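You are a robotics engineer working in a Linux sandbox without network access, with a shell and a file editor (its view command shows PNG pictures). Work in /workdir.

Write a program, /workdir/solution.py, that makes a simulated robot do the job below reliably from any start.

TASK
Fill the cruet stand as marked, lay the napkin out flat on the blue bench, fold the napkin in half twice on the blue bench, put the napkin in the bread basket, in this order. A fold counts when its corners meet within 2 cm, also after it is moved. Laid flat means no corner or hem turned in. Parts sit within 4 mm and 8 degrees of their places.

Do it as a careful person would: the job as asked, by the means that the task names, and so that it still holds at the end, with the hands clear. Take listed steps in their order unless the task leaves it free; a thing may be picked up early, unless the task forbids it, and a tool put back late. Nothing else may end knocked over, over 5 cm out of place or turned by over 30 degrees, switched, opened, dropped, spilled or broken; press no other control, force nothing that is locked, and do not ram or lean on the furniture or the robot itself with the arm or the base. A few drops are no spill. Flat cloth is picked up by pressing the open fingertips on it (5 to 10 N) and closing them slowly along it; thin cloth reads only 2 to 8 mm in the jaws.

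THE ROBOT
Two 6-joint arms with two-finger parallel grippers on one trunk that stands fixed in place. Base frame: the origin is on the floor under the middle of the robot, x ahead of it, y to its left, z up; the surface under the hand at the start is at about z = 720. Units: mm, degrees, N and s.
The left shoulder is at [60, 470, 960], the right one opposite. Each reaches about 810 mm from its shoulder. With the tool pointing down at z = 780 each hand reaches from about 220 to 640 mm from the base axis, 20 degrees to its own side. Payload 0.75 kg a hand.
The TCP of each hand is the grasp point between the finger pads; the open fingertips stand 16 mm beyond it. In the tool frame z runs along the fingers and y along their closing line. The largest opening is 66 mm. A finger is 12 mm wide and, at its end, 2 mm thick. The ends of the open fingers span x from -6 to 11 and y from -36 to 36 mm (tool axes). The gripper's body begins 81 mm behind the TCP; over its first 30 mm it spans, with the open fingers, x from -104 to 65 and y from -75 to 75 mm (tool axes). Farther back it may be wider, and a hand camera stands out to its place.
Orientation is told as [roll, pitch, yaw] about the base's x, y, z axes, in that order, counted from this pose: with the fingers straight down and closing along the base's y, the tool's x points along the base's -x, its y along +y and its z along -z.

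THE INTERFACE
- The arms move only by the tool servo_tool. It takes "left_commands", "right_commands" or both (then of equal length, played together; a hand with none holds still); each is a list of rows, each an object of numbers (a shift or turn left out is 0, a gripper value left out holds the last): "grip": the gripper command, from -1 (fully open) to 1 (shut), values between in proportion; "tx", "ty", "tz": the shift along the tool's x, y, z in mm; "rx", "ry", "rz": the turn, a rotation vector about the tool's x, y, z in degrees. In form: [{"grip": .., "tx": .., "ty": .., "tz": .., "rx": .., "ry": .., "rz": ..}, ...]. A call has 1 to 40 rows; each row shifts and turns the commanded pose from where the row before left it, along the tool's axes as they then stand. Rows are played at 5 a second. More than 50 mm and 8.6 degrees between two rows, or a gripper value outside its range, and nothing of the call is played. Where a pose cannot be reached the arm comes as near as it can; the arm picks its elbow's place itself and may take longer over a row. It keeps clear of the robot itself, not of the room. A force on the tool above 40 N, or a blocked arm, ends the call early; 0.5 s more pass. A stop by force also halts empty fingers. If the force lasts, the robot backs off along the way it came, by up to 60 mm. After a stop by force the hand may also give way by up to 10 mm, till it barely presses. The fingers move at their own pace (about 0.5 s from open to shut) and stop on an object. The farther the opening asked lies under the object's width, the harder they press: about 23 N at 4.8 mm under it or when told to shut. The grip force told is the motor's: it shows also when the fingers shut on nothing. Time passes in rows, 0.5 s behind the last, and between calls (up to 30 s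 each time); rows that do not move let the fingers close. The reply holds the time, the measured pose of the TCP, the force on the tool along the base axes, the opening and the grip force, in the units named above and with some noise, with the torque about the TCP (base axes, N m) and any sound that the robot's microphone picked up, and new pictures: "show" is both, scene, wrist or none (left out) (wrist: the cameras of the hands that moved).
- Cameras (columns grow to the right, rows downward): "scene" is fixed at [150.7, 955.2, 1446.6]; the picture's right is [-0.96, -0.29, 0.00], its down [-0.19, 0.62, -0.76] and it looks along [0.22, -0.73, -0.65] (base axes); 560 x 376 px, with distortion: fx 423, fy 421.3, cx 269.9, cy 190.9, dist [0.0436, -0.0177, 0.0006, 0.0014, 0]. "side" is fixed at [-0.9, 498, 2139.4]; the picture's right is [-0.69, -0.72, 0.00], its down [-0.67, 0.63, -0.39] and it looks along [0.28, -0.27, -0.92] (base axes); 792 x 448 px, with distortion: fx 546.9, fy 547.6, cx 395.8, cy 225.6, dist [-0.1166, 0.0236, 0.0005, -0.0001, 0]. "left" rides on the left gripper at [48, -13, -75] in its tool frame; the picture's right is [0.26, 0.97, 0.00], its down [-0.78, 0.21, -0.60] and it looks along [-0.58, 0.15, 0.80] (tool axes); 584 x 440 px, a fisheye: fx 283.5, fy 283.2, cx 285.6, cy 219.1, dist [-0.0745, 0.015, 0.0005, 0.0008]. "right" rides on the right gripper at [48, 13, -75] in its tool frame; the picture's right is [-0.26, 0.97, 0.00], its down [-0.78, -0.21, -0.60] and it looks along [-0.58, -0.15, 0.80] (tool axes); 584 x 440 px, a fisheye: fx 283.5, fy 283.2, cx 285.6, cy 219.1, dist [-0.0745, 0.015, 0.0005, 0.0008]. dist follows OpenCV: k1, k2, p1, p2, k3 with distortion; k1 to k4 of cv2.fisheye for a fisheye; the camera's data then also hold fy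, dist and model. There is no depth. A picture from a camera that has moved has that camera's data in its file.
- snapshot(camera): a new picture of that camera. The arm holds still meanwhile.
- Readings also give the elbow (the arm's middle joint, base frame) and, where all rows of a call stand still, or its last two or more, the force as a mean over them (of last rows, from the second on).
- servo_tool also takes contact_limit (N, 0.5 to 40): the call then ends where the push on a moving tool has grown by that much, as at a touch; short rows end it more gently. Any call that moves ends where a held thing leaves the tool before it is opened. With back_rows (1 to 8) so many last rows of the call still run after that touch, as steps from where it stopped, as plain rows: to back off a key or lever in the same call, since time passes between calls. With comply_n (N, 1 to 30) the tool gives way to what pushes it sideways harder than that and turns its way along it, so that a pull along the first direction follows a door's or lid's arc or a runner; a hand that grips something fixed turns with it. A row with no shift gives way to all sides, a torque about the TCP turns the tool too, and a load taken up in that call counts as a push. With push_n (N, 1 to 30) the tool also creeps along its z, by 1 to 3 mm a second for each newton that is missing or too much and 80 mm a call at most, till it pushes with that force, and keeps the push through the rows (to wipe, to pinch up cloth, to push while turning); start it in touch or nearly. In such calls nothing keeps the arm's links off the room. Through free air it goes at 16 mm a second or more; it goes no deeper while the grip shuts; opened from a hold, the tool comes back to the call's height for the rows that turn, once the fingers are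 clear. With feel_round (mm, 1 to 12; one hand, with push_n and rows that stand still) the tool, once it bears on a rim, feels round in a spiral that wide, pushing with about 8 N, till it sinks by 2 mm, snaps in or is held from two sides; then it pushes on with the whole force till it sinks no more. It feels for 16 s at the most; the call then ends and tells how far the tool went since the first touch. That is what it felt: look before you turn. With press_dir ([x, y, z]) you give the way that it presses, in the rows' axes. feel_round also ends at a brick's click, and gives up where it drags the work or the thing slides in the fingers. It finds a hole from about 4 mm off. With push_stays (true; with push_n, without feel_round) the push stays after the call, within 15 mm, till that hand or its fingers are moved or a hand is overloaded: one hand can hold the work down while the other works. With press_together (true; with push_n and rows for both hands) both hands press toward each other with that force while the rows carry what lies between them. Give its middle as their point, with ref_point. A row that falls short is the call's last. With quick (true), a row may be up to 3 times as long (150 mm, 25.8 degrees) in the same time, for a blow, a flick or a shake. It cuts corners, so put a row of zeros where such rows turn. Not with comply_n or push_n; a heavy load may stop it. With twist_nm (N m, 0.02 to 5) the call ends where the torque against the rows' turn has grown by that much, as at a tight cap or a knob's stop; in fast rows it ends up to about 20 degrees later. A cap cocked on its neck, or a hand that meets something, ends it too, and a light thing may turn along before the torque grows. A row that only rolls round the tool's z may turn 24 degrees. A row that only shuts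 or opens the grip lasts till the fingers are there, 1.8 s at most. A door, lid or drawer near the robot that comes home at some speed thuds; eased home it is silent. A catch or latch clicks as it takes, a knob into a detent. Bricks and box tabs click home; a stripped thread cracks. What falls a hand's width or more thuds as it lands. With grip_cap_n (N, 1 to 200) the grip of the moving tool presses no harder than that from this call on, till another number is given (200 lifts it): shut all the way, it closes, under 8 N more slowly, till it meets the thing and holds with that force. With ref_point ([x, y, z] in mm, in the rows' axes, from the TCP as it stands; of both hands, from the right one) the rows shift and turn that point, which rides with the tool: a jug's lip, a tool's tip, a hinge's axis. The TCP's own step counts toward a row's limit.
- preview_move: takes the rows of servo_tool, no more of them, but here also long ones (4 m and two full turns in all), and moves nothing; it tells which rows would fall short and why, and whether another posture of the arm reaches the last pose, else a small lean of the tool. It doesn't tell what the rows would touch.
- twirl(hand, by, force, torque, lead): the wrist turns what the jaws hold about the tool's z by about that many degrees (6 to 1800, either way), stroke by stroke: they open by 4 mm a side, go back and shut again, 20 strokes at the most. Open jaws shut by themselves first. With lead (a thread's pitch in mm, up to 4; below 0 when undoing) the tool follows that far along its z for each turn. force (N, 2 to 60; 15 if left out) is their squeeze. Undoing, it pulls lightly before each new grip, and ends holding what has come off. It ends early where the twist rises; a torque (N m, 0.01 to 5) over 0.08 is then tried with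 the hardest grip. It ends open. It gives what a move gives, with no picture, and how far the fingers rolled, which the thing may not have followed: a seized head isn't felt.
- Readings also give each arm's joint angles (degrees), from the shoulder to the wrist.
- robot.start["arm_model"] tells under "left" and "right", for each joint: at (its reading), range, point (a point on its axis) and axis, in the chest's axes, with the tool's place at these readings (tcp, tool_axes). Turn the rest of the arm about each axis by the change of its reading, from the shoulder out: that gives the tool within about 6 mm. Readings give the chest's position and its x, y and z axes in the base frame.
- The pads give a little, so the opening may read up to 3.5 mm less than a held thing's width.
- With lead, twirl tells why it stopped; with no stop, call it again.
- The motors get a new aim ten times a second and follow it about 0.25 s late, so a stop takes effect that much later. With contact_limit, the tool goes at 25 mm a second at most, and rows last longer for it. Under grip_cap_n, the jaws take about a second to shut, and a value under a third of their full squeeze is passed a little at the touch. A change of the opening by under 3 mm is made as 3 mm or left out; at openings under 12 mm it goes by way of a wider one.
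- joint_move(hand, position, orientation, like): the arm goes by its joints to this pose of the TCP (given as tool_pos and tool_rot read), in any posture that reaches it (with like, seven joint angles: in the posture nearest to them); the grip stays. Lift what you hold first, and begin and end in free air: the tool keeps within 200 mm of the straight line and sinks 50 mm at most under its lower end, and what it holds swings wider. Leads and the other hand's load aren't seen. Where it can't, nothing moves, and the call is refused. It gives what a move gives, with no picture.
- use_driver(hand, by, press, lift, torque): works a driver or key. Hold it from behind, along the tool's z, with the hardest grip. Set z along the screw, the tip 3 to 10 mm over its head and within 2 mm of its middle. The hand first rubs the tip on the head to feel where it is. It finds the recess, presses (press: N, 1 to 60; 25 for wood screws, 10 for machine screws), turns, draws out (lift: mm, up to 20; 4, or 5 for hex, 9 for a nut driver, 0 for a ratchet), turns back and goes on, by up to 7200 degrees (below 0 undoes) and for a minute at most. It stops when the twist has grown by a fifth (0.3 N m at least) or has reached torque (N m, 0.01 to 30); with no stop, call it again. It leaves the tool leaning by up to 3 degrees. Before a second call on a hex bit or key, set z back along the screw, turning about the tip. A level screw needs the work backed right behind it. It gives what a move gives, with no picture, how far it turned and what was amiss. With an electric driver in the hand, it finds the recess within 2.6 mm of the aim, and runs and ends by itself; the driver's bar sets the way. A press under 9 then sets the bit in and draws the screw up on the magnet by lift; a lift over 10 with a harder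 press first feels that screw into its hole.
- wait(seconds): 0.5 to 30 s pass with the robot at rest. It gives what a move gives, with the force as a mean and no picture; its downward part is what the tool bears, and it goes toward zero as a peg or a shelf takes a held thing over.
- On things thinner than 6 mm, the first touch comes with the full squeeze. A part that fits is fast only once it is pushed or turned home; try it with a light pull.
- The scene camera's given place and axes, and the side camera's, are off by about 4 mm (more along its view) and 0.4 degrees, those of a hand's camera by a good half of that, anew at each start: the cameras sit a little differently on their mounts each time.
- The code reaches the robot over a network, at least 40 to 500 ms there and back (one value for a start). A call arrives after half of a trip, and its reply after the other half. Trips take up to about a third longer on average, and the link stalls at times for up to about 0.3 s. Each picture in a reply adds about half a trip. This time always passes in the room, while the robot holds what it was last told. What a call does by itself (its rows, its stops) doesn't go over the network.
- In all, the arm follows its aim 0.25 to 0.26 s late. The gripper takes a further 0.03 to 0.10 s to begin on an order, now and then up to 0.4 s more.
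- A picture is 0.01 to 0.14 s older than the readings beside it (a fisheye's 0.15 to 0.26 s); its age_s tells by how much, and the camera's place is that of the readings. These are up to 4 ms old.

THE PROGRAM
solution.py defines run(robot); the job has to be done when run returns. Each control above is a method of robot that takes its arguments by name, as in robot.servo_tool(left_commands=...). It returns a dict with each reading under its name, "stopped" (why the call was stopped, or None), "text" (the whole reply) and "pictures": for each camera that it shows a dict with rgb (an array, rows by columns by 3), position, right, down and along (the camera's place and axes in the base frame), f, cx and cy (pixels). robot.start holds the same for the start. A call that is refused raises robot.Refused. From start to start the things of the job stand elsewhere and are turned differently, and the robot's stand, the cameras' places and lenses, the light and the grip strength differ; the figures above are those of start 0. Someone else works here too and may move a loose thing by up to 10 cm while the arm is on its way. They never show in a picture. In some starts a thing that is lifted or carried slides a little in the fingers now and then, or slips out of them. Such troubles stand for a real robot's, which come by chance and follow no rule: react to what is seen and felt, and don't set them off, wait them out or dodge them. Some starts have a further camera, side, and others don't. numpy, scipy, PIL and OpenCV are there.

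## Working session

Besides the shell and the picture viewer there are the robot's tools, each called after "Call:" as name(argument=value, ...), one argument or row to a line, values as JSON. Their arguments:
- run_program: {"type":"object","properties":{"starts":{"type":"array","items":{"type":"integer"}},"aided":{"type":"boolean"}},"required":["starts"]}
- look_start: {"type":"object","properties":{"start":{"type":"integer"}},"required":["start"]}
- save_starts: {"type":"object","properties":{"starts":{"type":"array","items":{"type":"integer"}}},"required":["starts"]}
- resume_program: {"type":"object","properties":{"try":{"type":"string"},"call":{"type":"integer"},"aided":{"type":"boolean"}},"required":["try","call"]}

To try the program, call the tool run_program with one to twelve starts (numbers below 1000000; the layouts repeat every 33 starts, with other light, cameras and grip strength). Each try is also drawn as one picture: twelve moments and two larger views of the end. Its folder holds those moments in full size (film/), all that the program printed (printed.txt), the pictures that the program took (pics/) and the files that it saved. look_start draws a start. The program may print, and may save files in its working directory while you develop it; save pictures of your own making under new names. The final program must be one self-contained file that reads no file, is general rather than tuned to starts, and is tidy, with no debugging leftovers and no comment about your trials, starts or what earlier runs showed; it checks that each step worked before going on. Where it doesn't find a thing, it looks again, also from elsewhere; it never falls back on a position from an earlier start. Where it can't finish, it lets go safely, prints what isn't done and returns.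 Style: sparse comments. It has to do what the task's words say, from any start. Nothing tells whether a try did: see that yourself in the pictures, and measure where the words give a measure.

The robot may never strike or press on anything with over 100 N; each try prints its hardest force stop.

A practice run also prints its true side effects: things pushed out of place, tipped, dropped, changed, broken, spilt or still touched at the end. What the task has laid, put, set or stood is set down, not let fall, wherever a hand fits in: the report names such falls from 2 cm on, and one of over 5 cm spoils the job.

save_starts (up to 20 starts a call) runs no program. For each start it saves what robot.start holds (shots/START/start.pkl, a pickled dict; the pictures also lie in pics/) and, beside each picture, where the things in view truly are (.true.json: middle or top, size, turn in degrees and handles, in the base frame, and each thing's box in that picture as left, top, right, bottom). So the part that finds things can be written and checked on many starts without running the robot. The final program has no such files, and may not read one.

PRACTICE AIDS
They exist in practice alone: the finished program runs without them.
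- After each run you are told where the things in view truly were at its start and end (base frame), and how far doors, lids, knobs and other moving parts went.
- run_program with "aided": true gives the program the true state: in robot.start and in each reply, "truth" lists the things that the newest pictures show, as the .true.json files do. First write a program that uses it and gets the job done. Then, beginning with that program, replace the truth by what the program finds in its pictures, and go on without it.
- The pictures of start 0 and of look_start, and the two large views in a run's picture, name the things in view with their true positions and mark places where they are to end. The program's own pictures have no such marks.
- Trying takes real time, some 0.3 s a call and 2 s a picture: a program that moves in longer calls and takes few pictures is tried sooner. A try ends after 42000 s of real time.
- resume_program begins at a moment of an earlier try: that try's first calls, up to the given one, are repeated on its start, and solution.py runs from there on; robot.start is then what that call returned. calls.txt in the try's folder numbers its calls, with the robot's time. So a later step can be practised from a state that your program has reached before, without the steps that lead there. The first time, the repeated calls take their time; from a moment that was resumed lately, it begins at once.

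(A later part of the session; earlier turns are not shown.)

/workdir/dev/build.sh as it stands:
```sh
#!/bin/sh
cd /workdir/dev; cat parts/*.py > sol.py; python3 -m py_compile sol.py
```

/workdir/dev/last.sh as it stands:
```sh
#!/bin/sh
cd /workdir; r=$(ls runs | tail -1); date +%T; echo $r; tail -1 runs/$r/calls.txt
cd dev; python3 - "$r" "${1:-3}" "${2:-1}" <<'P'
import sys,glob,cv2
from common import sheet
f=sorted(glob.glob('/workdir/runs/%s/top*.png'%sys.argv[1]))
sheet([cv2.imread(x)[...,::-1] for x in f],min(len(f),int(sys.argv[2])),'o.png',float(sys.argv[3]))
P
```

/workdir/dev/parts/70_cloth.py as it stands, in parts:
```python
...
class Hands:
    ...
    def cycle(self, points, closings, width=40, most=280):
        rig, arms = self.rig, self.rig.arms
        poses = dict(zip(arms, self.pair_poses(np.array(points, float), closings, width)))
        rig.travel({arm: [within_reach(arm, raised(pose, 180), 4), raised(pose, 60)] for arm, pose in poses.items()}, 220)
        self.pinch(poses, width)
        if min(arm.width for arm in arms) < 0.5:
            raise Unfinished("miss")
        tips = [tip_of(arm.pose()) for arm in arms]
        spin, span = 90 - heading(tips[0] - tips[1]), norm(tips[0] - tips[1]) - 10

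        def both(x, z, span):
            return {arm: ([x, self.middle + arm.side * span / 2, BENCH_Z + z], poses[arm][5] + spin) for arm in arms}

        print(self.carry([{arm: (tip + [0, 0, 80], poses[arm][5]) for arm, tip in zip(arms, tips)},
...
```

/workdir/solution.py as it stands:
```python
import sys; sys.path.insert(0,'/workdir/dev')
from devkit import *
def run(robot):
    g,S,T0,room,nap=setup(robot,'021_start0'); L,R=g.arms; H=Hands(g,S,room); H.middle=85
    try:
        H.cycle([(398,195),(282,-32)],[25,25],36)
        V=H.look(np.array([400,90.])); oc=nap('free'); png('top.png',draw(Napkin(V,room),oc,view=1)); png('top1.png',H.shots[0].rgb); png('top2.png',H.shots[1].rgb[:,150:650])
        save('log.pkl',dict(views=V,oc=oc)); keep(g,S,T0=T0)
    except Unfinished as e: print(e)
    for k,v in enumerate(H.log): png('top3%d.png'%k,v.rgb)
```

View /workdir/dev/o.png

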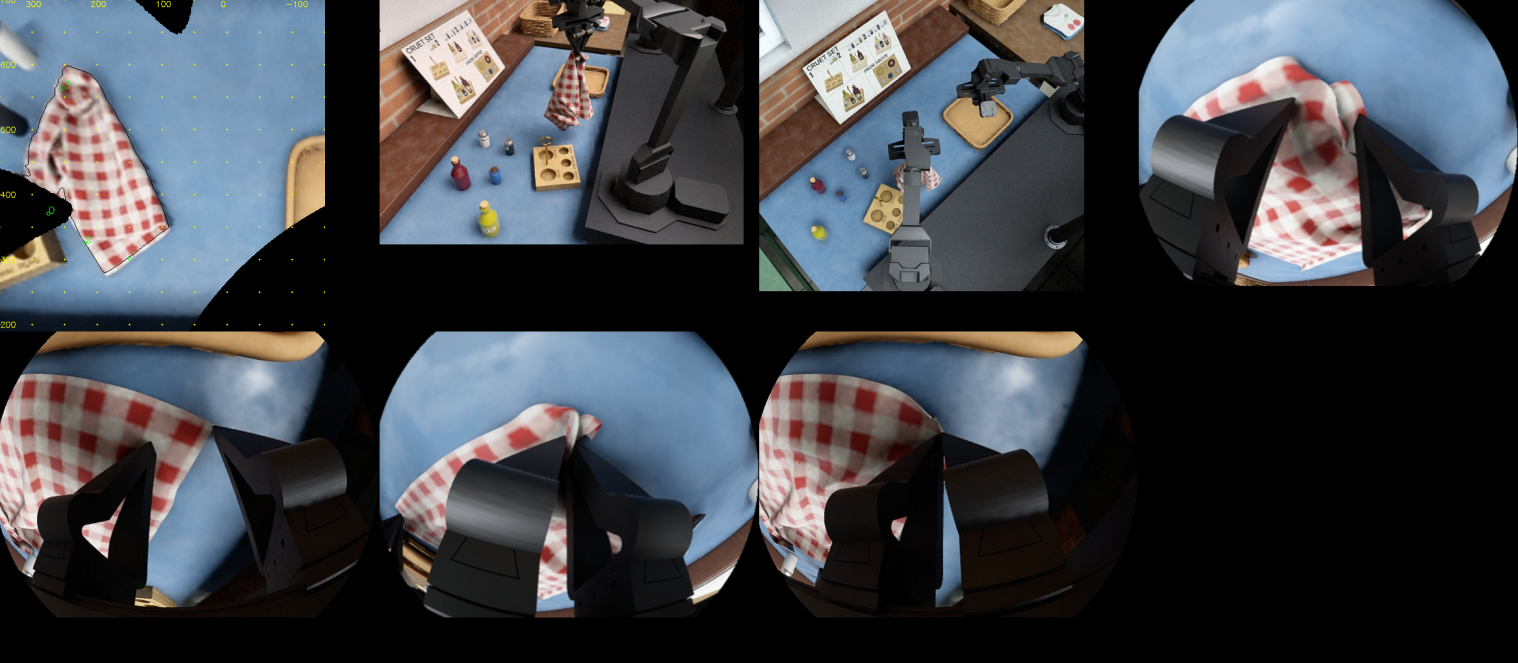

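```bash
cd /workdir
sed -i "s/(398,195),(282,-32)/(398,195),(292,-28)/; s/\[25,25\],36/[25,-10],30/" solution.py; sed -i 's/for arm in arms) < 0.5/for arm in arms) < 1.4/' dev/parts/70_cloth.py; dev/build.sh
```

```text
(no output)
```

Call:
resume_program(
  try="021_start0",
  call=146,
  aided=true,
)

```text
start 0: the program ran to its end; ended at 247 s after 30 calls; force stops 0; side effects: none; picture: runs/023_start0/film.png
truly, at the start (base frame, mm): cruet stand middle [320.0, 361.0, 798.0], turned -67.0 degrees; oil flask middle [430.0, 620.0, 783.0], turned -153.0 degrees; vinegar flask middle [584.0, 507.0, 783.0], turned 114.0 degrees; salt shaker middle [603.0, 321.0, 752.0], turned -137.0 degrees; pepper shaker middle [499.0, 333.0, 752.0], turned 139.0 degrees; toothpick pot middle [489.0, 464.0, 753.0], turned 77.0 degrees; napkin middle [479.0, 103.0, 743.0], its own corners [[418.0, 142.0, 724.0], [473.0, 30.0, 730.0], [584.0, 75.0, 725.0], [467.0, 248.0, 722.0]], 25% lying open; blue bench top [440.0, 110.0, 720.0], turned -90.0 degrees; bread basket top [355.0, -210.0, 726.0], turned -90.0 degrees; bread basket middle [355.0, -210.0, 735.0], turned -90.0 degrees
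truly, at the end (base frame, mm): cruet stand middle [320.0, 361.0, 798.0], turned -67.0 degrees; oil flask middle [430.0, 620.0, 783.0], turned -153.0 degrees; vinegar flask middle [584.0, 507.0, 783.0], turned 114.0 degrees; salt shaker middle [603.0, 321.0, 752.0], turned -137.0 degrees; pepper shaker middle [499.0, 333.0, 752.0], turned 139.0 degrees; toothpick pot middle [489.0, 464.0, 753.0], turned 77.0 degrees; napkin middle [427.0, 221.0, 731.0], its own corners [[335.0, 226.0, 726.0], [336.0, 223.0, 721.0], [330.0, 151.0, 732.0], [560.0, 236.0, 730.0]], 37% lying open; blue bench top [440.0, 110.0, 720.0], turned -90.0 degrees; bread basket top [355.0, -210.0, 726.0], turned -90.0 degrees; bread basket middle [355.0, -210.0, 735.0], turned -90.0 degrees
sunk [-3.1 -1.2] [-5.3 -7.5] [array([-0.1,  1.5, 18.8]), array([ 1. , -0.9, 20. ])]
left [398. 195. 741.   0.   0. -65.] [-2.3 -3.   3.2] 8.2 [ 0.4 -2.4 17.7]
right [292. -28. 741.   0.   0.  80.] [-0.6  0.8  1.3] 4.6 [-2.7 -3.4 13.8]
stopped in row 4 (right hand): the held thing left the tool; the commanded pose is now the measured one
243 1.3; 253 0.6; 263 1.1; 273 1.1; 283 0.7; 293 1.1; 303 2.2; span 300.46872449147594 [array([ 5.2, -3.2,  3.5]), array([ 4.9, 10.2,  5.4])] [2.1, 0.0]
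None
None
free [[338, 226, 726], [339, 223, 721], [331, 151, 732], [563, 231, 730]] 0.37 775.0
```

```bash
/workdir/dev/last.sh 4 0.65
```

```text
16:22:41
023_start0
176 247.3 s snapshot
```

View /workdir/dev/o.png

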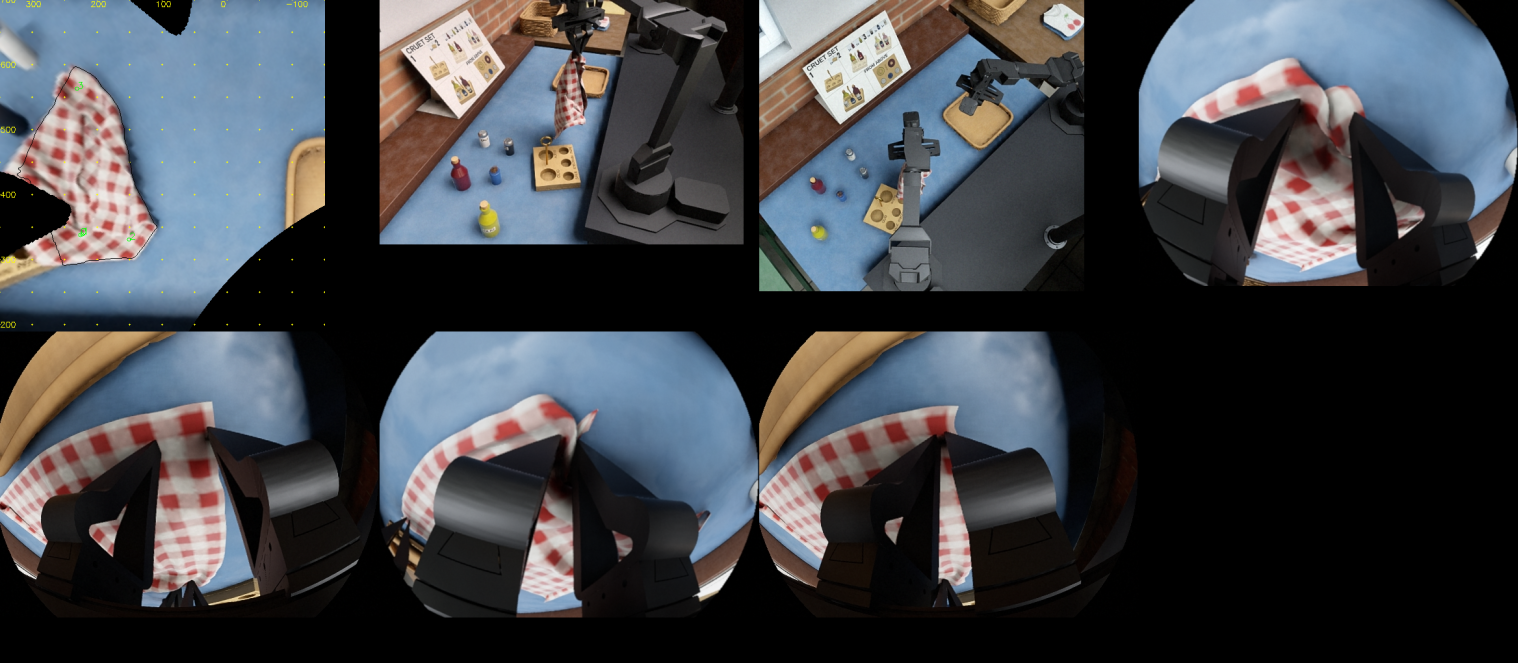

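```bash
cd /workdir; ls dev dev/parts; wc -l dev/parts/*.py; cat solution.py; cat dev/devkit.py
```

```text
dev:
__pycache__
a1.py
a2.py
a3.py
a4.py
a5.py
a6.py
a7.py
a8.py
a9.py
b1.py
b2.py
b3.py
b4.py
b5.py
b6.py
b7.py
b8.py
build.sh
c1.py
c2.py
c3.py
c4.py
c5.py
c6.py
c7.py
cal.pkl
common.py
devkit.py
fric.pkl
kin.py
last.sh
o.png
obs.pkl
parts
s_left.png
s_right.png
s_scene.png
s_side.png
show.py
sol.py
trk.py

dev/parts:
10_base.py
20_stand.py
30_room.py
50_survey.py
60_napkin.py
70_cloth.py
  375 dev/parts/10_base.py
  249 dev/parts/20_stand.py
  118 dev/parts/30_room.py
  120 dev/parts/50_survey.py
   58 dev/parts/60_napkin.py
  113 dev/parts/70_cloth.py
 1033 total
import sys; sys.path.insert(0,'/workdir/dev')
from devkit import *
def run(robot):
    g,S,T0,room,nap=setup(robot,'021_start0'); L,R=g.arms; H=Hands(g,S,room); H.middle=85
    try:
        H.cycle([(398,195),(292,-28)],[25,-10],30)
        V=H.look(np.array([400,90.])); oc=nap('free'); png('top.png',draw(Napkin(V,room),oc,view=1)); png('top1.png',H.shots[0].rgb); png('top2.png',H.shots[1].rgb[:,150:650])
        save('log.pkl',dict(views=V,oc=oc)); keep(g,S,T0=T0)
    except Unfinished as e: print(e)
    for k,v in enumerate(H.log): png('top3%d.png'%k,v.rgb)
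import pickle, numpy as np, cv2, copy
import sol
from sol import *
np.set_printoptions(suppress=True,linewidth=200,precision=1)
def T(r): return {t['name']+('_top' if 'top' in t else ''):t for t in r.get('truth',[])}
def save(name,obj): pickle.dump(obj,open(name,'wb'))
def png(name,im): cv2.imwrite(name,np.ascontiguousarray(im[...,::-1]) if im.ndim==3 else im)
def inside(P,stand,Tr):
    t=Tr['cruet stand']; P=np.array(P,float)
    return (P-[*t['centre'][:2],0])@about_z(stand[2]-t['yaw']).T+[*stand[:2],0]
LOG=[]
def watch(g,limit=8):
    play=g.play
    def p(paths,grips=None,pressing=False,**k):
        st=play(paths,grips,pressing,**k)
        for a,path in paths.items():
            e=a.pose()-path[-1]; LOG.append((a.name,len(path),st,pressing or bool(k),e))
            if not st and not k and not pressing and (norm(e[:3])>limit or norm(e[3:])>5): print('OFF',a.name,g.reply['time_s'],path[-1],e,round(a.posture(path[-1])[1]))
        return st
    g.play=p
def strip(g):
    g.robot=None; g.__dict__.pop('play',None); g.__dict__.pop('look',None); g.reply=None
def keep(g,S,name='state.pkl',**more):
    """state for resume_program"""
    d=dict(g.__dict__); 
    for k in ('robot','play','look','reply'): d.pop(k,None)
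    sg=S.calibration.sightings
    for s,_ in sg: s.view.rgb=s.view.rgb[:1,:1]
    save(name,dict(rig=d,cal=S.calibration,**more))
def back(robot,path,cls=None):
    d=pickle.load(open(path if '/' in path[:1] else '/workdir/runs/%s/state.pkl'%path,'rb'))
    g=Rig.__new__(Rig); g.__dict__.update(d['rig']); g.robot=robot
    S=(cls or Survey)(g); S.calibration=d['cal']; g.wait(0.5); watch(g)
    for a in g.arms:
        if not hasattr(a,'command'): a.assume(a.__dict__.pop('drag'))
    return g,S,d
def tru(g):
    """all truth via a fixed camera"""
    out={}
    for c in g.fixed: out.update(T(g.robot.snapshot(camera=c)))
    return out
class Nap:
    def __init__(s,g,S,T0): s.g,s.S,s.T0=g,S,T0
    def __call__(s,tag=None):
        t=T(s.g.robot.snapshot(camera='side' if 'side' in s.g.fixed else 'scene')).get('napkin') or tru(s.g).get('napkin')
        if not t: print(tag,'not in view'); return None
        oc=inside(t['own_corners'],s.S.calibration.stand,s.T0); s.t=t
        if tag: print(tag,oc.round().astype(int).tolist(),t['lies_open'],t['top_z'],{k:v for k,v in t.items() if k not in('box','centre','corners','lies_open','name','own_corners','top_z')} or '')
        return oc
def setup(robot,path):
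    g,S,d=back(robot,path); T0=d['T0']; C=S.calibration
    room=Room(C); b=inside(T0['bread basket']['centre'],C.stand,T0); room.basket=np.r_[b[:2],C.stand[2]-T0['cruet stand']['yaw']]; room.ledge=b[0]+85+262
    return g,S,T0,room,Nap(g,S,T0)
def orth(v,grid,z=722):
    px=v.project(at_height(grid.points,z)); return sample(v.rgb,px), sample(blind(v),px,1)==0
def topview(views,oc=None,low=(190,-130),high=(700,330),step=1.0,z=722):
    """x up, y left; the mean of the views"""
    grid=Grid(low,high,step); acc=0; w=1e-6
    for v in views:
        im,ok=orth(v,grid,z); acc=acc+im*ok[...,None].astype(float); w=w+ok
    im=(acc/w[...,None]).astype(np.uint8)
    f=lambda p:tuple(int(round(k)) for k in (np.array(grid.shape)-1-grid.cell(np.array(p,float)))[::-1])
    im=np.ascontiguousarray(im[::-1,::-1])
    for x in range(200,701,100): cv2.putText(im,str(x),(0,f([x,0])[1]+4),0,.4,(255,255,0),1)
    for y in range(-300,401,100): cv2.putText(im,str(y),(f([0,y])[0]-10,10),0,.4,(255,255,0),1)
    for x in range(200,701,50):
        for y in range(-300,401,50): cv2.circle(im,f([x,y]),1,(255,255,0),-1)
    if oc is not None:
        for k,p in enumerate(oc): cv2.circle(im,f(p),3,(0,255,0),1); cv2.putText(im,str(k),f(p),0,.5,(0,255,0),1)
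    return im
def draw(N,oc=None,low=(190,-150),high=(700,350),marks=(),view=None):
    im=topview(N.views if view is None else [N.views[view]],oc,low,high)
    f=lambda p:np.round(np.array([high[1]-1-p[1],high[0]-1-p[0]])).astype(np.int32)
    if N.area: cv2.polylines(im,[np.array([f(p) for p in N.outline])],True,(0,0,0),1)
    for p in marks: cv2.drawMarker(im,tuple(map(int,f(p))),(255,0,255),cv2.MARKER_CROSS,12,2)
    return im
def offline(run):
    import glob
    d=pickle.load(open(glob.glob('/workdir/runs/%s*/state.pkl'%run)[0],'rb')); C=d['cal']; T0=d['T0']
    room=Room(C); b=inside(T0['bread basket']['centre'],C.stand,T0); room.basket=np.r_[b[:2],C.stand[2]-T0['cruet stand']['yaw']]; room.ledge=b[0]+85+262
    return room,pickle.load(open(glob.glob('/workdir/runs/%s*/log.pkl'%run)[0],'rb'))
```

```bash
cd /workdir; cat dev/parts/10_base.py dev/parts/30_room.py
```

```text
"""Fills the cruet stand, spreads the napkin, folds it twice and lays it in the bread basket."""
import functools
import itertools

import cv2
import numpy as np
from scipy import ndimage
from scipy.optimize import least_squares
from scipy.spatial import cKDTree
from scipy.spatial.transform import Rotation

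BENCH_Z = 720.0
UP = np.array([0.0, 0.0, 1.0])
SOFTNESS = np.array([0.33, 0.2, 0.15, 0.4, 0.4, 0.4])  # degrees a newton metre
TOOL_DOWN = np.diag([-1.0, 1.0, -1.0])


class Unfinished(Exception):
    pass


# ---------------------------------------------------------------- geometry

def turn(vector):
    return Rotation.from_rotvec(np.radians(vector)).as_matrix()


def turn_of(matrix):
    return np.degrees(Rotation.from_matrix(matrix).as_rotvec())


def about_z(angle):
    c, s = np.cos(np.radians(angle)), np.sin(np.radians(angle))
    return np.array([[c, -s, 0], [s, c, 0], [0, 0, 1.0]])


def about_y(angle):
    c, s = np.cos(np.radians(angle)), np.sin(np.radians(angle))
    return np.array([[c, 0, s], [0, 1.0, 0], [-s, 0, c]])


def tool_axes(angles):
    roll, pitch, yaw = angles
    c, s = np.cos(np.radians(roll)), np.sin(np.radians(roll))
    return about_z(yaw) @ about_y(pitch) @ np.array([[1.0, 0, 0], [0, c, -s], [0, s, c]]) @ TOOL_DOWN


def tool_angles(axes):
    return Rotation.from_matrix(axes @ TOOL_DOWN).as_euler("xyz", degrees=True)


def wrap(angle):
    return (angle + 180) % 360 - 180


def norm(vector):
    return np.linalg.norm(vector, axis=-1)


def unit(vector):
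    vector = np.asarray(vector, float)
    return vector / (norm(vector)[..., None] + 1e-12)


def heading(vector):
    return np.degrees(np.arctan2(vector[1], vector[0]))


def toward(angle):
    return np.array([np.cos(np.radians(angle)), np.sin(np.radians(angle))])


def at_height(points, z):
    points = np.asarray(points, float)[..., :2]
    return np.concatenate([points, np.full(points.shape[:-1] + (1,), z)], -1)


def raised(pose, height):
    return np.asarray(pose, float) + [0, 0, height, 0, 0, 0]


# ---------------------------------------------------------------- cameras

class View:
    """A picture with its camera's pose; a hand's picture follows that arm's calibration."""

    def __init__(self, picture, arm=None):
        self.rgb = np.asarray(picture["rgb"])
        self.focal = np.array([picture["f"], picture.get("fy", picture["f"])], float)
        self.middle = np.array([picture["cx"], picture["cy"]], float)
        self.dist = np.array(picture.get("dist", np.zeros(5)), float)
        self.fisheye = picture.get("model") == "fisheye"
        axes = np.array([picture["right"], picture["down"], picture["along"]], float).T
        self.told = np.array(picture["position"], float), Rotation.from_matrix(axes).as_matrix()
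        self.arm = arm
        self.position, self.axes = self.told
        if arm:
            self.joints, self.width = arm.joints.copy(), arm.width
            self.told_tool = arm.forward(self.joints)
            self.update()

    def pose_with(self, errors):
        p0, r0 = self.told_tool
        p1, r1 = self.arm.frame(self.joints, errors)
        return (p1 + r1 @ (r0.T @ (self.told[0] - p0) + errors[6:9]),
                r1 @ turn(errors[9:12]) @ r0.T @ self.told[1])

    def update(self):
        if self.arm:
            self.position, self.axes = self.pose_with(self.arm.errors)
            self.tool = self.arm.frame(self.joints)
        return self

    def project(self, points, pose=None):
        position, axes = pose or (self.position, self.axes)
        local = (np.asarray(points, float) - position) @ axes
        xy, z, k = local[..., :2], local[..., 2:], self.dist
        if self.fisheye:
            radius = norm(xy)[..., None] + 1e-9
            angle = np.minimum(np.arctan2(radius, z), 1.6)
            s = angle ** 2
            flat = xy / radius * angle * (1 + s * (k[0] + s * (k[1] + s * (k[2] + s * k[3]))))
        else:
            xy = np.clip(xy / np.maximum(z, 1), -1.6, 1.6)
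            s = np.sum(xy ** 2, -1, keepdims=True)
            flat = (xy * (1 + s * (k[0] + s * (k[1] + s * k[4])))
                    + 2 * xy.prod(-1, keepdims=True) * k[[2, 3]] + (s + 2 * xy ** 2) * k[[3, 2]])
        return flat * self.focal + self.middle

    def rays(self, pixels):
        flat = (np.asarray(pixels, float) - self.middle) / self.focal
        k, seen = self.dist, norm(flat)[..., None] + 1e-9
        true = seen
        for _ in range(8):
            s = true ** 2
            true = seen / (1 + s * (k[0] + s * (k[1] + (s * (k[2] + s * k[3]) if self.fisheye else 0))))
        angle = true if self.fisheye else np.arctan(true)
        return np.concatenate([flat / seen * np.sin(angle), np.cos(angle)], -1) @ self.axes.T

    def on_plane(self, pixels, z):
        rays = self.rays(pixels)
        return self.position + rays * ((z - self.position[2]) / np.minimum(rays[..., 2:], -1e-3))


def sample(image, pixels, border=0):
    grid = np.asarray(pixels, np.float32)
    shape = grid.shape[:-1]
    count = int(np.prod(shape))
    flat = np.zeros((-(-count // 1024) * 1024, 2), np.float32)
    flat[:count] = grid.reshape(-1, 2)
    values = cv2.remap(image, flat.reshape(-1, 1024, 2), None, cv2.INTER_LINEAR, borderValue=(border,) * 4)
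    return values.reshape((-1,) + image.shape[2:])[:count].reshape(shape + image.shape[2:])


def disc(radius):
    return cv2.getStructuringElement(cv2.MORPH_ELLIPSE, (2 * int(radius) + 1,) * 2)


class Grid:
    """A level raster: rows run along x, columns along y."""

    def __init__(self, low, high, step):
        self.low, self.step = np.array(low, float), step
        self.shape = tuple(np.ceil((np.array(high) - self.low) / step).astype(int))
        self.points = self.point(np.stack(np.indices(self.shape), -1))

    def point(self, cell):
        return self.low + np.asarray(cell) * self.step

    def cell(self, point):
        return (np.asarray(point)[..., :2] - self.low) / self.step

    def read(self, image, points, border=0):
        return sample(image, self.cell(points)[..., ::-1], border)


# ---------------------------------------------------------------- arms

class Arm:
    """Poses are true ones, as [x, y, z, roll, pitch, yaw] with the yaw not wrapped."""

    def __init__(self, start, name):
        self.name, self.side = name, 1 if name == "left" else -1
        model, used = start["arm_model"][name], [0, 1, 3, 4, 5, 6]
        points = np.array(model["point"])[used] + start["chest position"]
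        self.shoulder = points[1]
        self.upper, self.fore = norm(points[2] - points[1]), norm(points[4] - points[2])
        self.hand = norm(np.array(model["tcp"]) + start["chest position"] - points[4])
        self.crank = np.degrees(np.arccos(self.fore / self.upper))
        self.limits = np.array(model["range"])[used]
        self.errors = np.zeros(15)  # joint zeros, the camera's shift and turn on its mount, the shoulder's shift
        self.grip = -1.0
        self.read(start)
        self.command = self.joints - self.lag(self.joints)[0]
        self.goal = self.pose()

    def read(self, reply):
        self.force = np.array(reply[self.name + "_force"], float)
        self.width = reply[self.name + "_grip_width"]
        told = np.array(reply[self.name + "_joint angles"], float)[[0, 1, 3, 4, 5, 6]]
        fine = self.inverse(np.array(reply[self.name + "_tool_pos"]),
                            tool_axes(reply[self.name + "_tool_rot"]), told)[0]
        self.joints = fine if np.abs(fine - told).max() < 0.5 else told

    def forward(self, q):
        base = about_z(-self.side * q[0])
        fore = base @ about_y(q[1] + q[2])
        axes = fore @ about_z(-self.side * q[3]) @ about_y(q[4]) @ about_z(-self.side * q[5])
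        elbow = self.shoulder + self.upper * (base @ about_y(q[1] + self.crank))[:, 2]
        return elbow + self.fore * fore[:, 2] + self.hand * axes[:, 2], axes

    def inverse(self, position, axes, near):
        """Joint angles for a pose, and how many degrees the elbow is from being stretched."""
        wrist = position - self.hand * axes[:, 2] - self.shoulder
        span, azimuth = norm(wrist), heading(wrist)
        cosine = (span ** 2 - self.upper ** 2 - self.fore ** 2) / (2 * self.upper * self.fore)
        bend = np.arccos(np.clip(cosine, -1, 1))
        lift = np.degrees(np.arctan2(norm(wrist[:2]), wrist[2])
                          - np.arctan2(self.fore * np.sin(bend), self.upper + self.fore * np.cos(bend)))
        bend = np.degrees(bend)
        rest = (about_z(azimuth) @ about_y(lift + bend)).T @ axes
        first, last = heading(rest[:, 2]), heading([-rest[2, 0], rest[2, 1]])
        middle = np.degrees(np.arccos(np.clip(rest[2, 2], -1, 1)))
        options = np.array([[-self.side * azimuth, lift - self.crank, bend + self.crank,
                             -self.side * (first + flip), middle * (1 - flip / 90), -self.side * (last + flip)]
                            for flip in (0, 180)])
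        options = near + wrap(options - near)
        q = options[np.argmin(np.abs(options - near)[:, 3:].sum(1))]
        return q, bend - 10 if cosine < 1 else -10 - 100 * (cosine - 1)

    def posture(self, pose):
        """The usual joint angles for a pose, with the wrist bent downward and its roll told by the yaw."""
        roll = self.side * (pose[5] - heading(pose[:2] - self.shoulder[:2]))
        q, spare = self.solve(pose, np.array([0, 0, 90, 0, 80, roll]))
        return q, min(spare, q[4] - 12, 100 - abs(q[3]))

    def frame(self, joints=None, errors=None):
        errors = self.errors if errors is None else errors
        position, axes = self.forward((self.joints if joints is None else joints) + errors[:6])
        return position + errors[12:], axes

    def solve(self, pose, near):
        """The readings at which the tool truly has this pose, and how many degrees the joints have to spare."""
        q, spare = self.inverse(pose[:3] - self.errors[12:], tool_axes(pose[3:]), near + self.errors[:6])
        q = q - self.errors[:6]
        return q, min(spare, (q - self.limits[:, 0]).min(), (self.limits[:, 1] - q).min(), q[2] - self.crank - 10)

    def pose(self):
        position, axes = self.frame()
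        angles = tool_angles(axes)
        expected = self.side * (self.joints[5] - self.joints[0])
        angles[2] = expected + wrap(angles[2] - expected)
        return np.r_[position, angles]

    def lag(self, q):
        """How far the soft joints sag from their command, and how far friction lets them trail it."""
        sines = np.sin(np.radians([q[1] + self.crank, q[1] + q[2], q[1] + q[2] + q[4]]))
        elbow = 3.0 * sines[1] + 0.65 * sines[2]
        shoulder = 5.4 * sines[0] + elbow
        return (np.array([0, 0.2 * shoulder, 0.12 * elbow, 0, 0, 0]),
                np.array([0.18, 0.5 + 0.11 * abs(shoulder), 0.45, 0.15, 0.25, 0.18]))

    def give(self, force):
        """How far a force on the fingers bends the arm."""
        here = self.forward(self.joints)[0]
        slopes = np.array([self.forward(self.joints + step)[0] - here for step in np.eye(6)])
        return slopes.T @ (SOFTNESS * (slopes @ force) * 0.0573)

    def drag(self):
        """Where each joint stands in its friction band: 1 when it is being drawn upward, -1 downward."""
        sag, friction = self.lag(self.joints)
        return (self.command + sag - self.joints) / friction

    def assume(self, drag):
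        sag, friction = self.lag(self.joints)
        self.command = self.joints - sag + drag * friction

    def rows(self, poses, grips):
        """Servo rows that lead through the poses; with each, its joint command and how the joints then move."""
        q, drag = self.joints, np.clip(self.drag(), -1, 1)
        position, axes = self.forward(self.command)
        rows, states, run = [], [], np.zeros(6)
        for pose, grip in zip(poses, grips):
            step = self.solve(pose, q)[0] - q
            q, drag = q + step, np.clip(drag + step / 0.06, -1, 1)
            run = np.where(run * step > 0, run, 0) + step
            sag, friction = self.lag(q)
            aim, aim_axes = self.forward(q - sag + drag * friction)
            shift, twist = axes.T @ (aim - position), turn_of(axes.T @ aim_axes)
            shift, twist = shift * min(1, 49.5 / (norm(shift) + 1e-9)), twist * min(1, 8.5 / (norm(twist) + 1e-9))
            position, axes = position + axes @ shift, axes @ turn(twist)
            rows.append(dict(zip(("tx", "ty", "tz", "rx", "ry", "rz", "grip"), map(float, [*shift, *twist, grip]))))
            states.append((self.inverse(position, axes, q)[0], run))
        return rows, states


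def grip_for(width):
    return float(np.clip(1 - width / 33.0, -1, 1))


class Rig:
    def __init__(self, robot):
        self.robot = robot
        self.left, self.right = Arm(robot.start, "left"), Arm(robot.start, "right")
        self.arms = [self.left, self.right]
        self.fixed = [name for name in ("side", "scene") if name in robot.start["pictures"]]

    def other(self, arm):
        return self.right if arm is self.left else self.left

    def note(self, reply):
        self.reply = reply
        for arm in self.arms:
            arm.read(reply)
        return reply["stopped"]

    def play(self, paths, grips=None, pressing=False, **options):
        """Plays equally long lists of poses, one a row; returns why it was stopped, or None."""
        count = len(next(iter(paths.values())))
        size = -(-count // -(-count // 40))
        for first in range(0, count, size):
            commands, states = {}, {}
            for arm, path in paths.items():
                values = np.broadcast_to((grips or {}).get(arm, arm.grip), count)[first:first + size]
                commands[arm.name + "_commands"], states[arm] = arm.rows(path[first:first + size], values)
                arm.grip = float(values[-1])
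            stopped = self.note(self.robot.servo_tool(**commands, **options))
            for arm, path in paths.items():
                (arm.command, run), arm.goal = states[arm][-1], np.array(path[first:first + size][-1])
                if stopped:
                    arm.command, arm.goal = arm.joints - arm.lag(arm.joints)[0], arm.pose()
                elif not pressing:
                    known = np.where(np.abs(run) > 1, np.sign(run), 0)
                    arm.assume(np.clip(arm.drag(), np.where(known > 0, 0.8, -1.2), np.where(known < 0, -0.8, 1.2)))
            if stopped:
                return stopped
        return None

    def move(self, routes, speed=170, grips=None, **options):
        """Moves the arms together along straight lines through their waypoints."""
        routes = {arm: np.vstack([arm.goal, np.atleast_2d(route)]) for arm, route in routes.items()}
        paths = {arm: [] for arm in routes}
        for leg in range(len(next(iter(routes.values()))) - 1):
            steps = np.array([route[leg + 1] - route[leg] for route in routes.values()])
            count = int(max(norm(steps[:, :3]).max() / (speed / 5), norm(steps[:, 3:]).max() / 7)) + 1
            for (arm, route), step in zip(routes.items(), steps):
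                paths[arm] += [route[leg] + step * (k + 1) / count for k in range(count)]
        return self.play(paths, grips, **options)

    def travel(self, routes, speed=170, grips=None):
        stopped = self.move(routes, speed, grips)
        if stopped:
            raise Unfinished("an arm was stopped on its way: " + stopped)

    def settle(self, arms, within=1.0, tries=4):
        for _ in range(tries):
            off = [arm for arm in arms if norm(arm.pose()[:3] - arm.goal[:3]) > within]
            if not off:
                break
            self.play({arm: [arm.goal] for arm in off})

    def set_grip(self, grips, rows=2, **options):
        commands = {}
        for arm, grip in grips.items():
            commands[arm.name + "_commands"] = [{"grip": float(g)} for g in np.linspace(arm.grip, grip, rows + 1)[1:]]
            arm.grip = grip
        return self.note(self.robot.servo_tool(**commands, **options))

    def wait(self, seconds):
        self.note(self.robot.wait(seconds=seconds))

    def look(self, camera):
        arm = camera if isinstance(camera, Arm) else None
        name = arm.name if arm else camera
        return View(self.robot.snapshot(camera=name)["pictures"][name], arm)


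# ---------------------------------------------------------------- clearance

TIP = 16.0
DECK_EDGE, DECK_TOP = 181.0, 838.0
BASKET_HALF, BASKET_FLOOR, BASKET_RIM = 125.0, BENCH_Z + 6, BENCH_Z + 30


def box_surface(x, y, z, step):
    axes = [np.linspace(a, b, int(abs(b - a) / step) + 2) for a, b in (x, y, z)]
    points = np.stack(np.meshgrid(*axes, indexing="ij"), -1)
    inner = np.zeros(points.shape[:3], bool)
    inner[1:-1, 1:-1, 1:-1] = True
    return points[~inner]


@functools.lru_cache(None)
def hand_shape(side, width):
    """Points on the gripper in the tool frame."""
    parts = [box_surface((-28, 25), (-75, 75), (-97, -72), 14),
             box_surface((25, 65), (-26 * side, 0), (-92, -68), 14),
             box_surface((-117, -40), (-28, 28), (-137, -93), 16),
             box_surface((-40, 25), (-25, 25), (-225, -97), 20)]
    for sign, (x, thick, z) in itertools.product((1, -1), [((-6, 11), 5, (0, 16)), ((-14, 18), 13, (-20, 0)),
                                                            ((-28, 28), 24, (-72, -20))]):
        parts.append(box_surface(x, (sign * width / 2, sign * (width / 2 + thick)), z, 12))
    return np.vstack(parts)


def hand_points(arm, pose, width):
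    return hand_shape(arm.side, int(width)) @ tool_axes(pose[3:]).T + pose[:3]


def link_points(arm, pose):
    """Points along the middles of the forearm and the upper arm."""
    q = arm.posture(pose)[0] + arm.errors[:6]
    elbow = arm.shoulder + arm.upper * (about_z(-arm.side * q[0]) @ about_y(q[1] + arm.crank))[:, 2]
    wrist = pose[:3] - arm.hand * tool_axes(pose[3:])[:, 2]
    return np.vstack([np.linspace(wrist, elbow, 12), np.linspace(elbow, arm.shoulder, 8)[1:5]])


def outside(*depths):
    """The distance from a solid, given how far a point lies beyond each of its perpendicular bounds."""
    depths = np.stack(np.broadcast_arrays(*depths), -1)
    return norm(np.maximum(depths, 0)) + np.minimum(depths.max(-1), 0)


def from_post(points, xy, radius, top):
    return outside(norm(points[..., :2] - xy[:2]) - radius, points[..., 2] - top)


def from_block(points, place, half, top):
    local = np.abs((points[..., :2] - place[:2]) @ about_z(place[2])[:2, :2]) - half
    return outside(local[..., 0], local[..., 1], points[..., 2] - top)


def from_stand(points, stand):
    local = (points - on_stand(stand, np.r_[HANDLE, 0])) @ about_z(stand[2])
    ring = outside(np.abs(local[..., 0]) - 3, norm(local[..., 1:] - [0, HANDLE_TOP - 21 - STAND_TOP]) - 22)
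    return np.minimum.reduce([from_block(points, stand, STAND_HALF, STAND_TOP), ring,
                              from_post(points, on_stand(stand, np.r_[HANDLE, 0]), 4, HANDLE_TOP - 20)])


class Room:
    """What is known to stand on and around the bench."""

    def __init__(self, calibration):
        self.calibration = calibration
        self.ledge, self.basket, self.posts = None, None, {}

    def gap(self, points, without=()):
        x, z = points[..., 0], points[..., 2]
        gaps = [outside(x - DECK_EDGE, z - DECK_TOP, DECK_TOP - 52 - z)]
        if self.ledge:
            gaps.append(self.ledge + 0.6 * np.maximum(z - BENCH_Z - 60, 0) - x)
        if self.basket is not None and "basket" not in without:
            gaps.append(np.maximum(from_block(points, self.basket, BASKET_HALF, BASKET_RIM),
                                   -from_block(points, self.basket, BASKET_HALF - 14, 2000)))
        if "stand" not in without:
            gaps.append(from_stand(points, self.calibration.stand))
        for name, (xy, steps) in self.posts.items():
            if name not in without:
                gaps += [from_post(points, xy, radius, top) for radius, top in steps]
        return np.minimum.reduce(gaps)

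    def clearance(self, arm, pose, width, without=()):
        points = hand_points(arm, pose, width)
        body = points[(points - pose[:3]) @ tool_axes(pose[3:])[:, 2] < -25]
        return min(self.gap(points, without).min(), body[:, 2].min() - BENCH_Z,
                   self.gap(link_points(arm, pose), without).min() - 30)


def between_hands(arms, poses, width):
    clouds = [(hand_points(arm, pose, width), link_points(arm, pose)) for arm, pose in zip(arms, poses)]
    return min(cKDTree(a).query(b)[0].min() - 30 * (i + j) - 4
               for (i, a), (j, b) in itertools.product(enumerate(clouds[0]), enumerate(clouds[1])))


def tip_of(pose):
    return pose[:3] + TIP * tool_axes(pose[3:])[:, 2]


def tipped(tip, axes, yaw):
    """The pose with the fingertips at a point, its yaw near the given one."""
    angles = tool_angles(axes)
    angles[2] = yaw + wrap(angles[2] - yaw)
    return np.r_[tip - TIP * axes[:, 2], angles]


def leaning(arm, tip, yaw, spare=5):
    """Fingers down at a point, leaning outward as far as the reach asks."""
    outward = unit(np.r_[tip[:2] - arm.shoulder[:2], 0])
    for tilt in range(0, 46 if tip[2] < BENCH_Z + 60 else 70, 3):
        pose = tipped(tip, turn(tilt * np.cross(outward, UP)) @ tool_axes([0, 0, yaw]), yaw)
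        if in_reach(arm, pose, spare):
            break
    return pose
```

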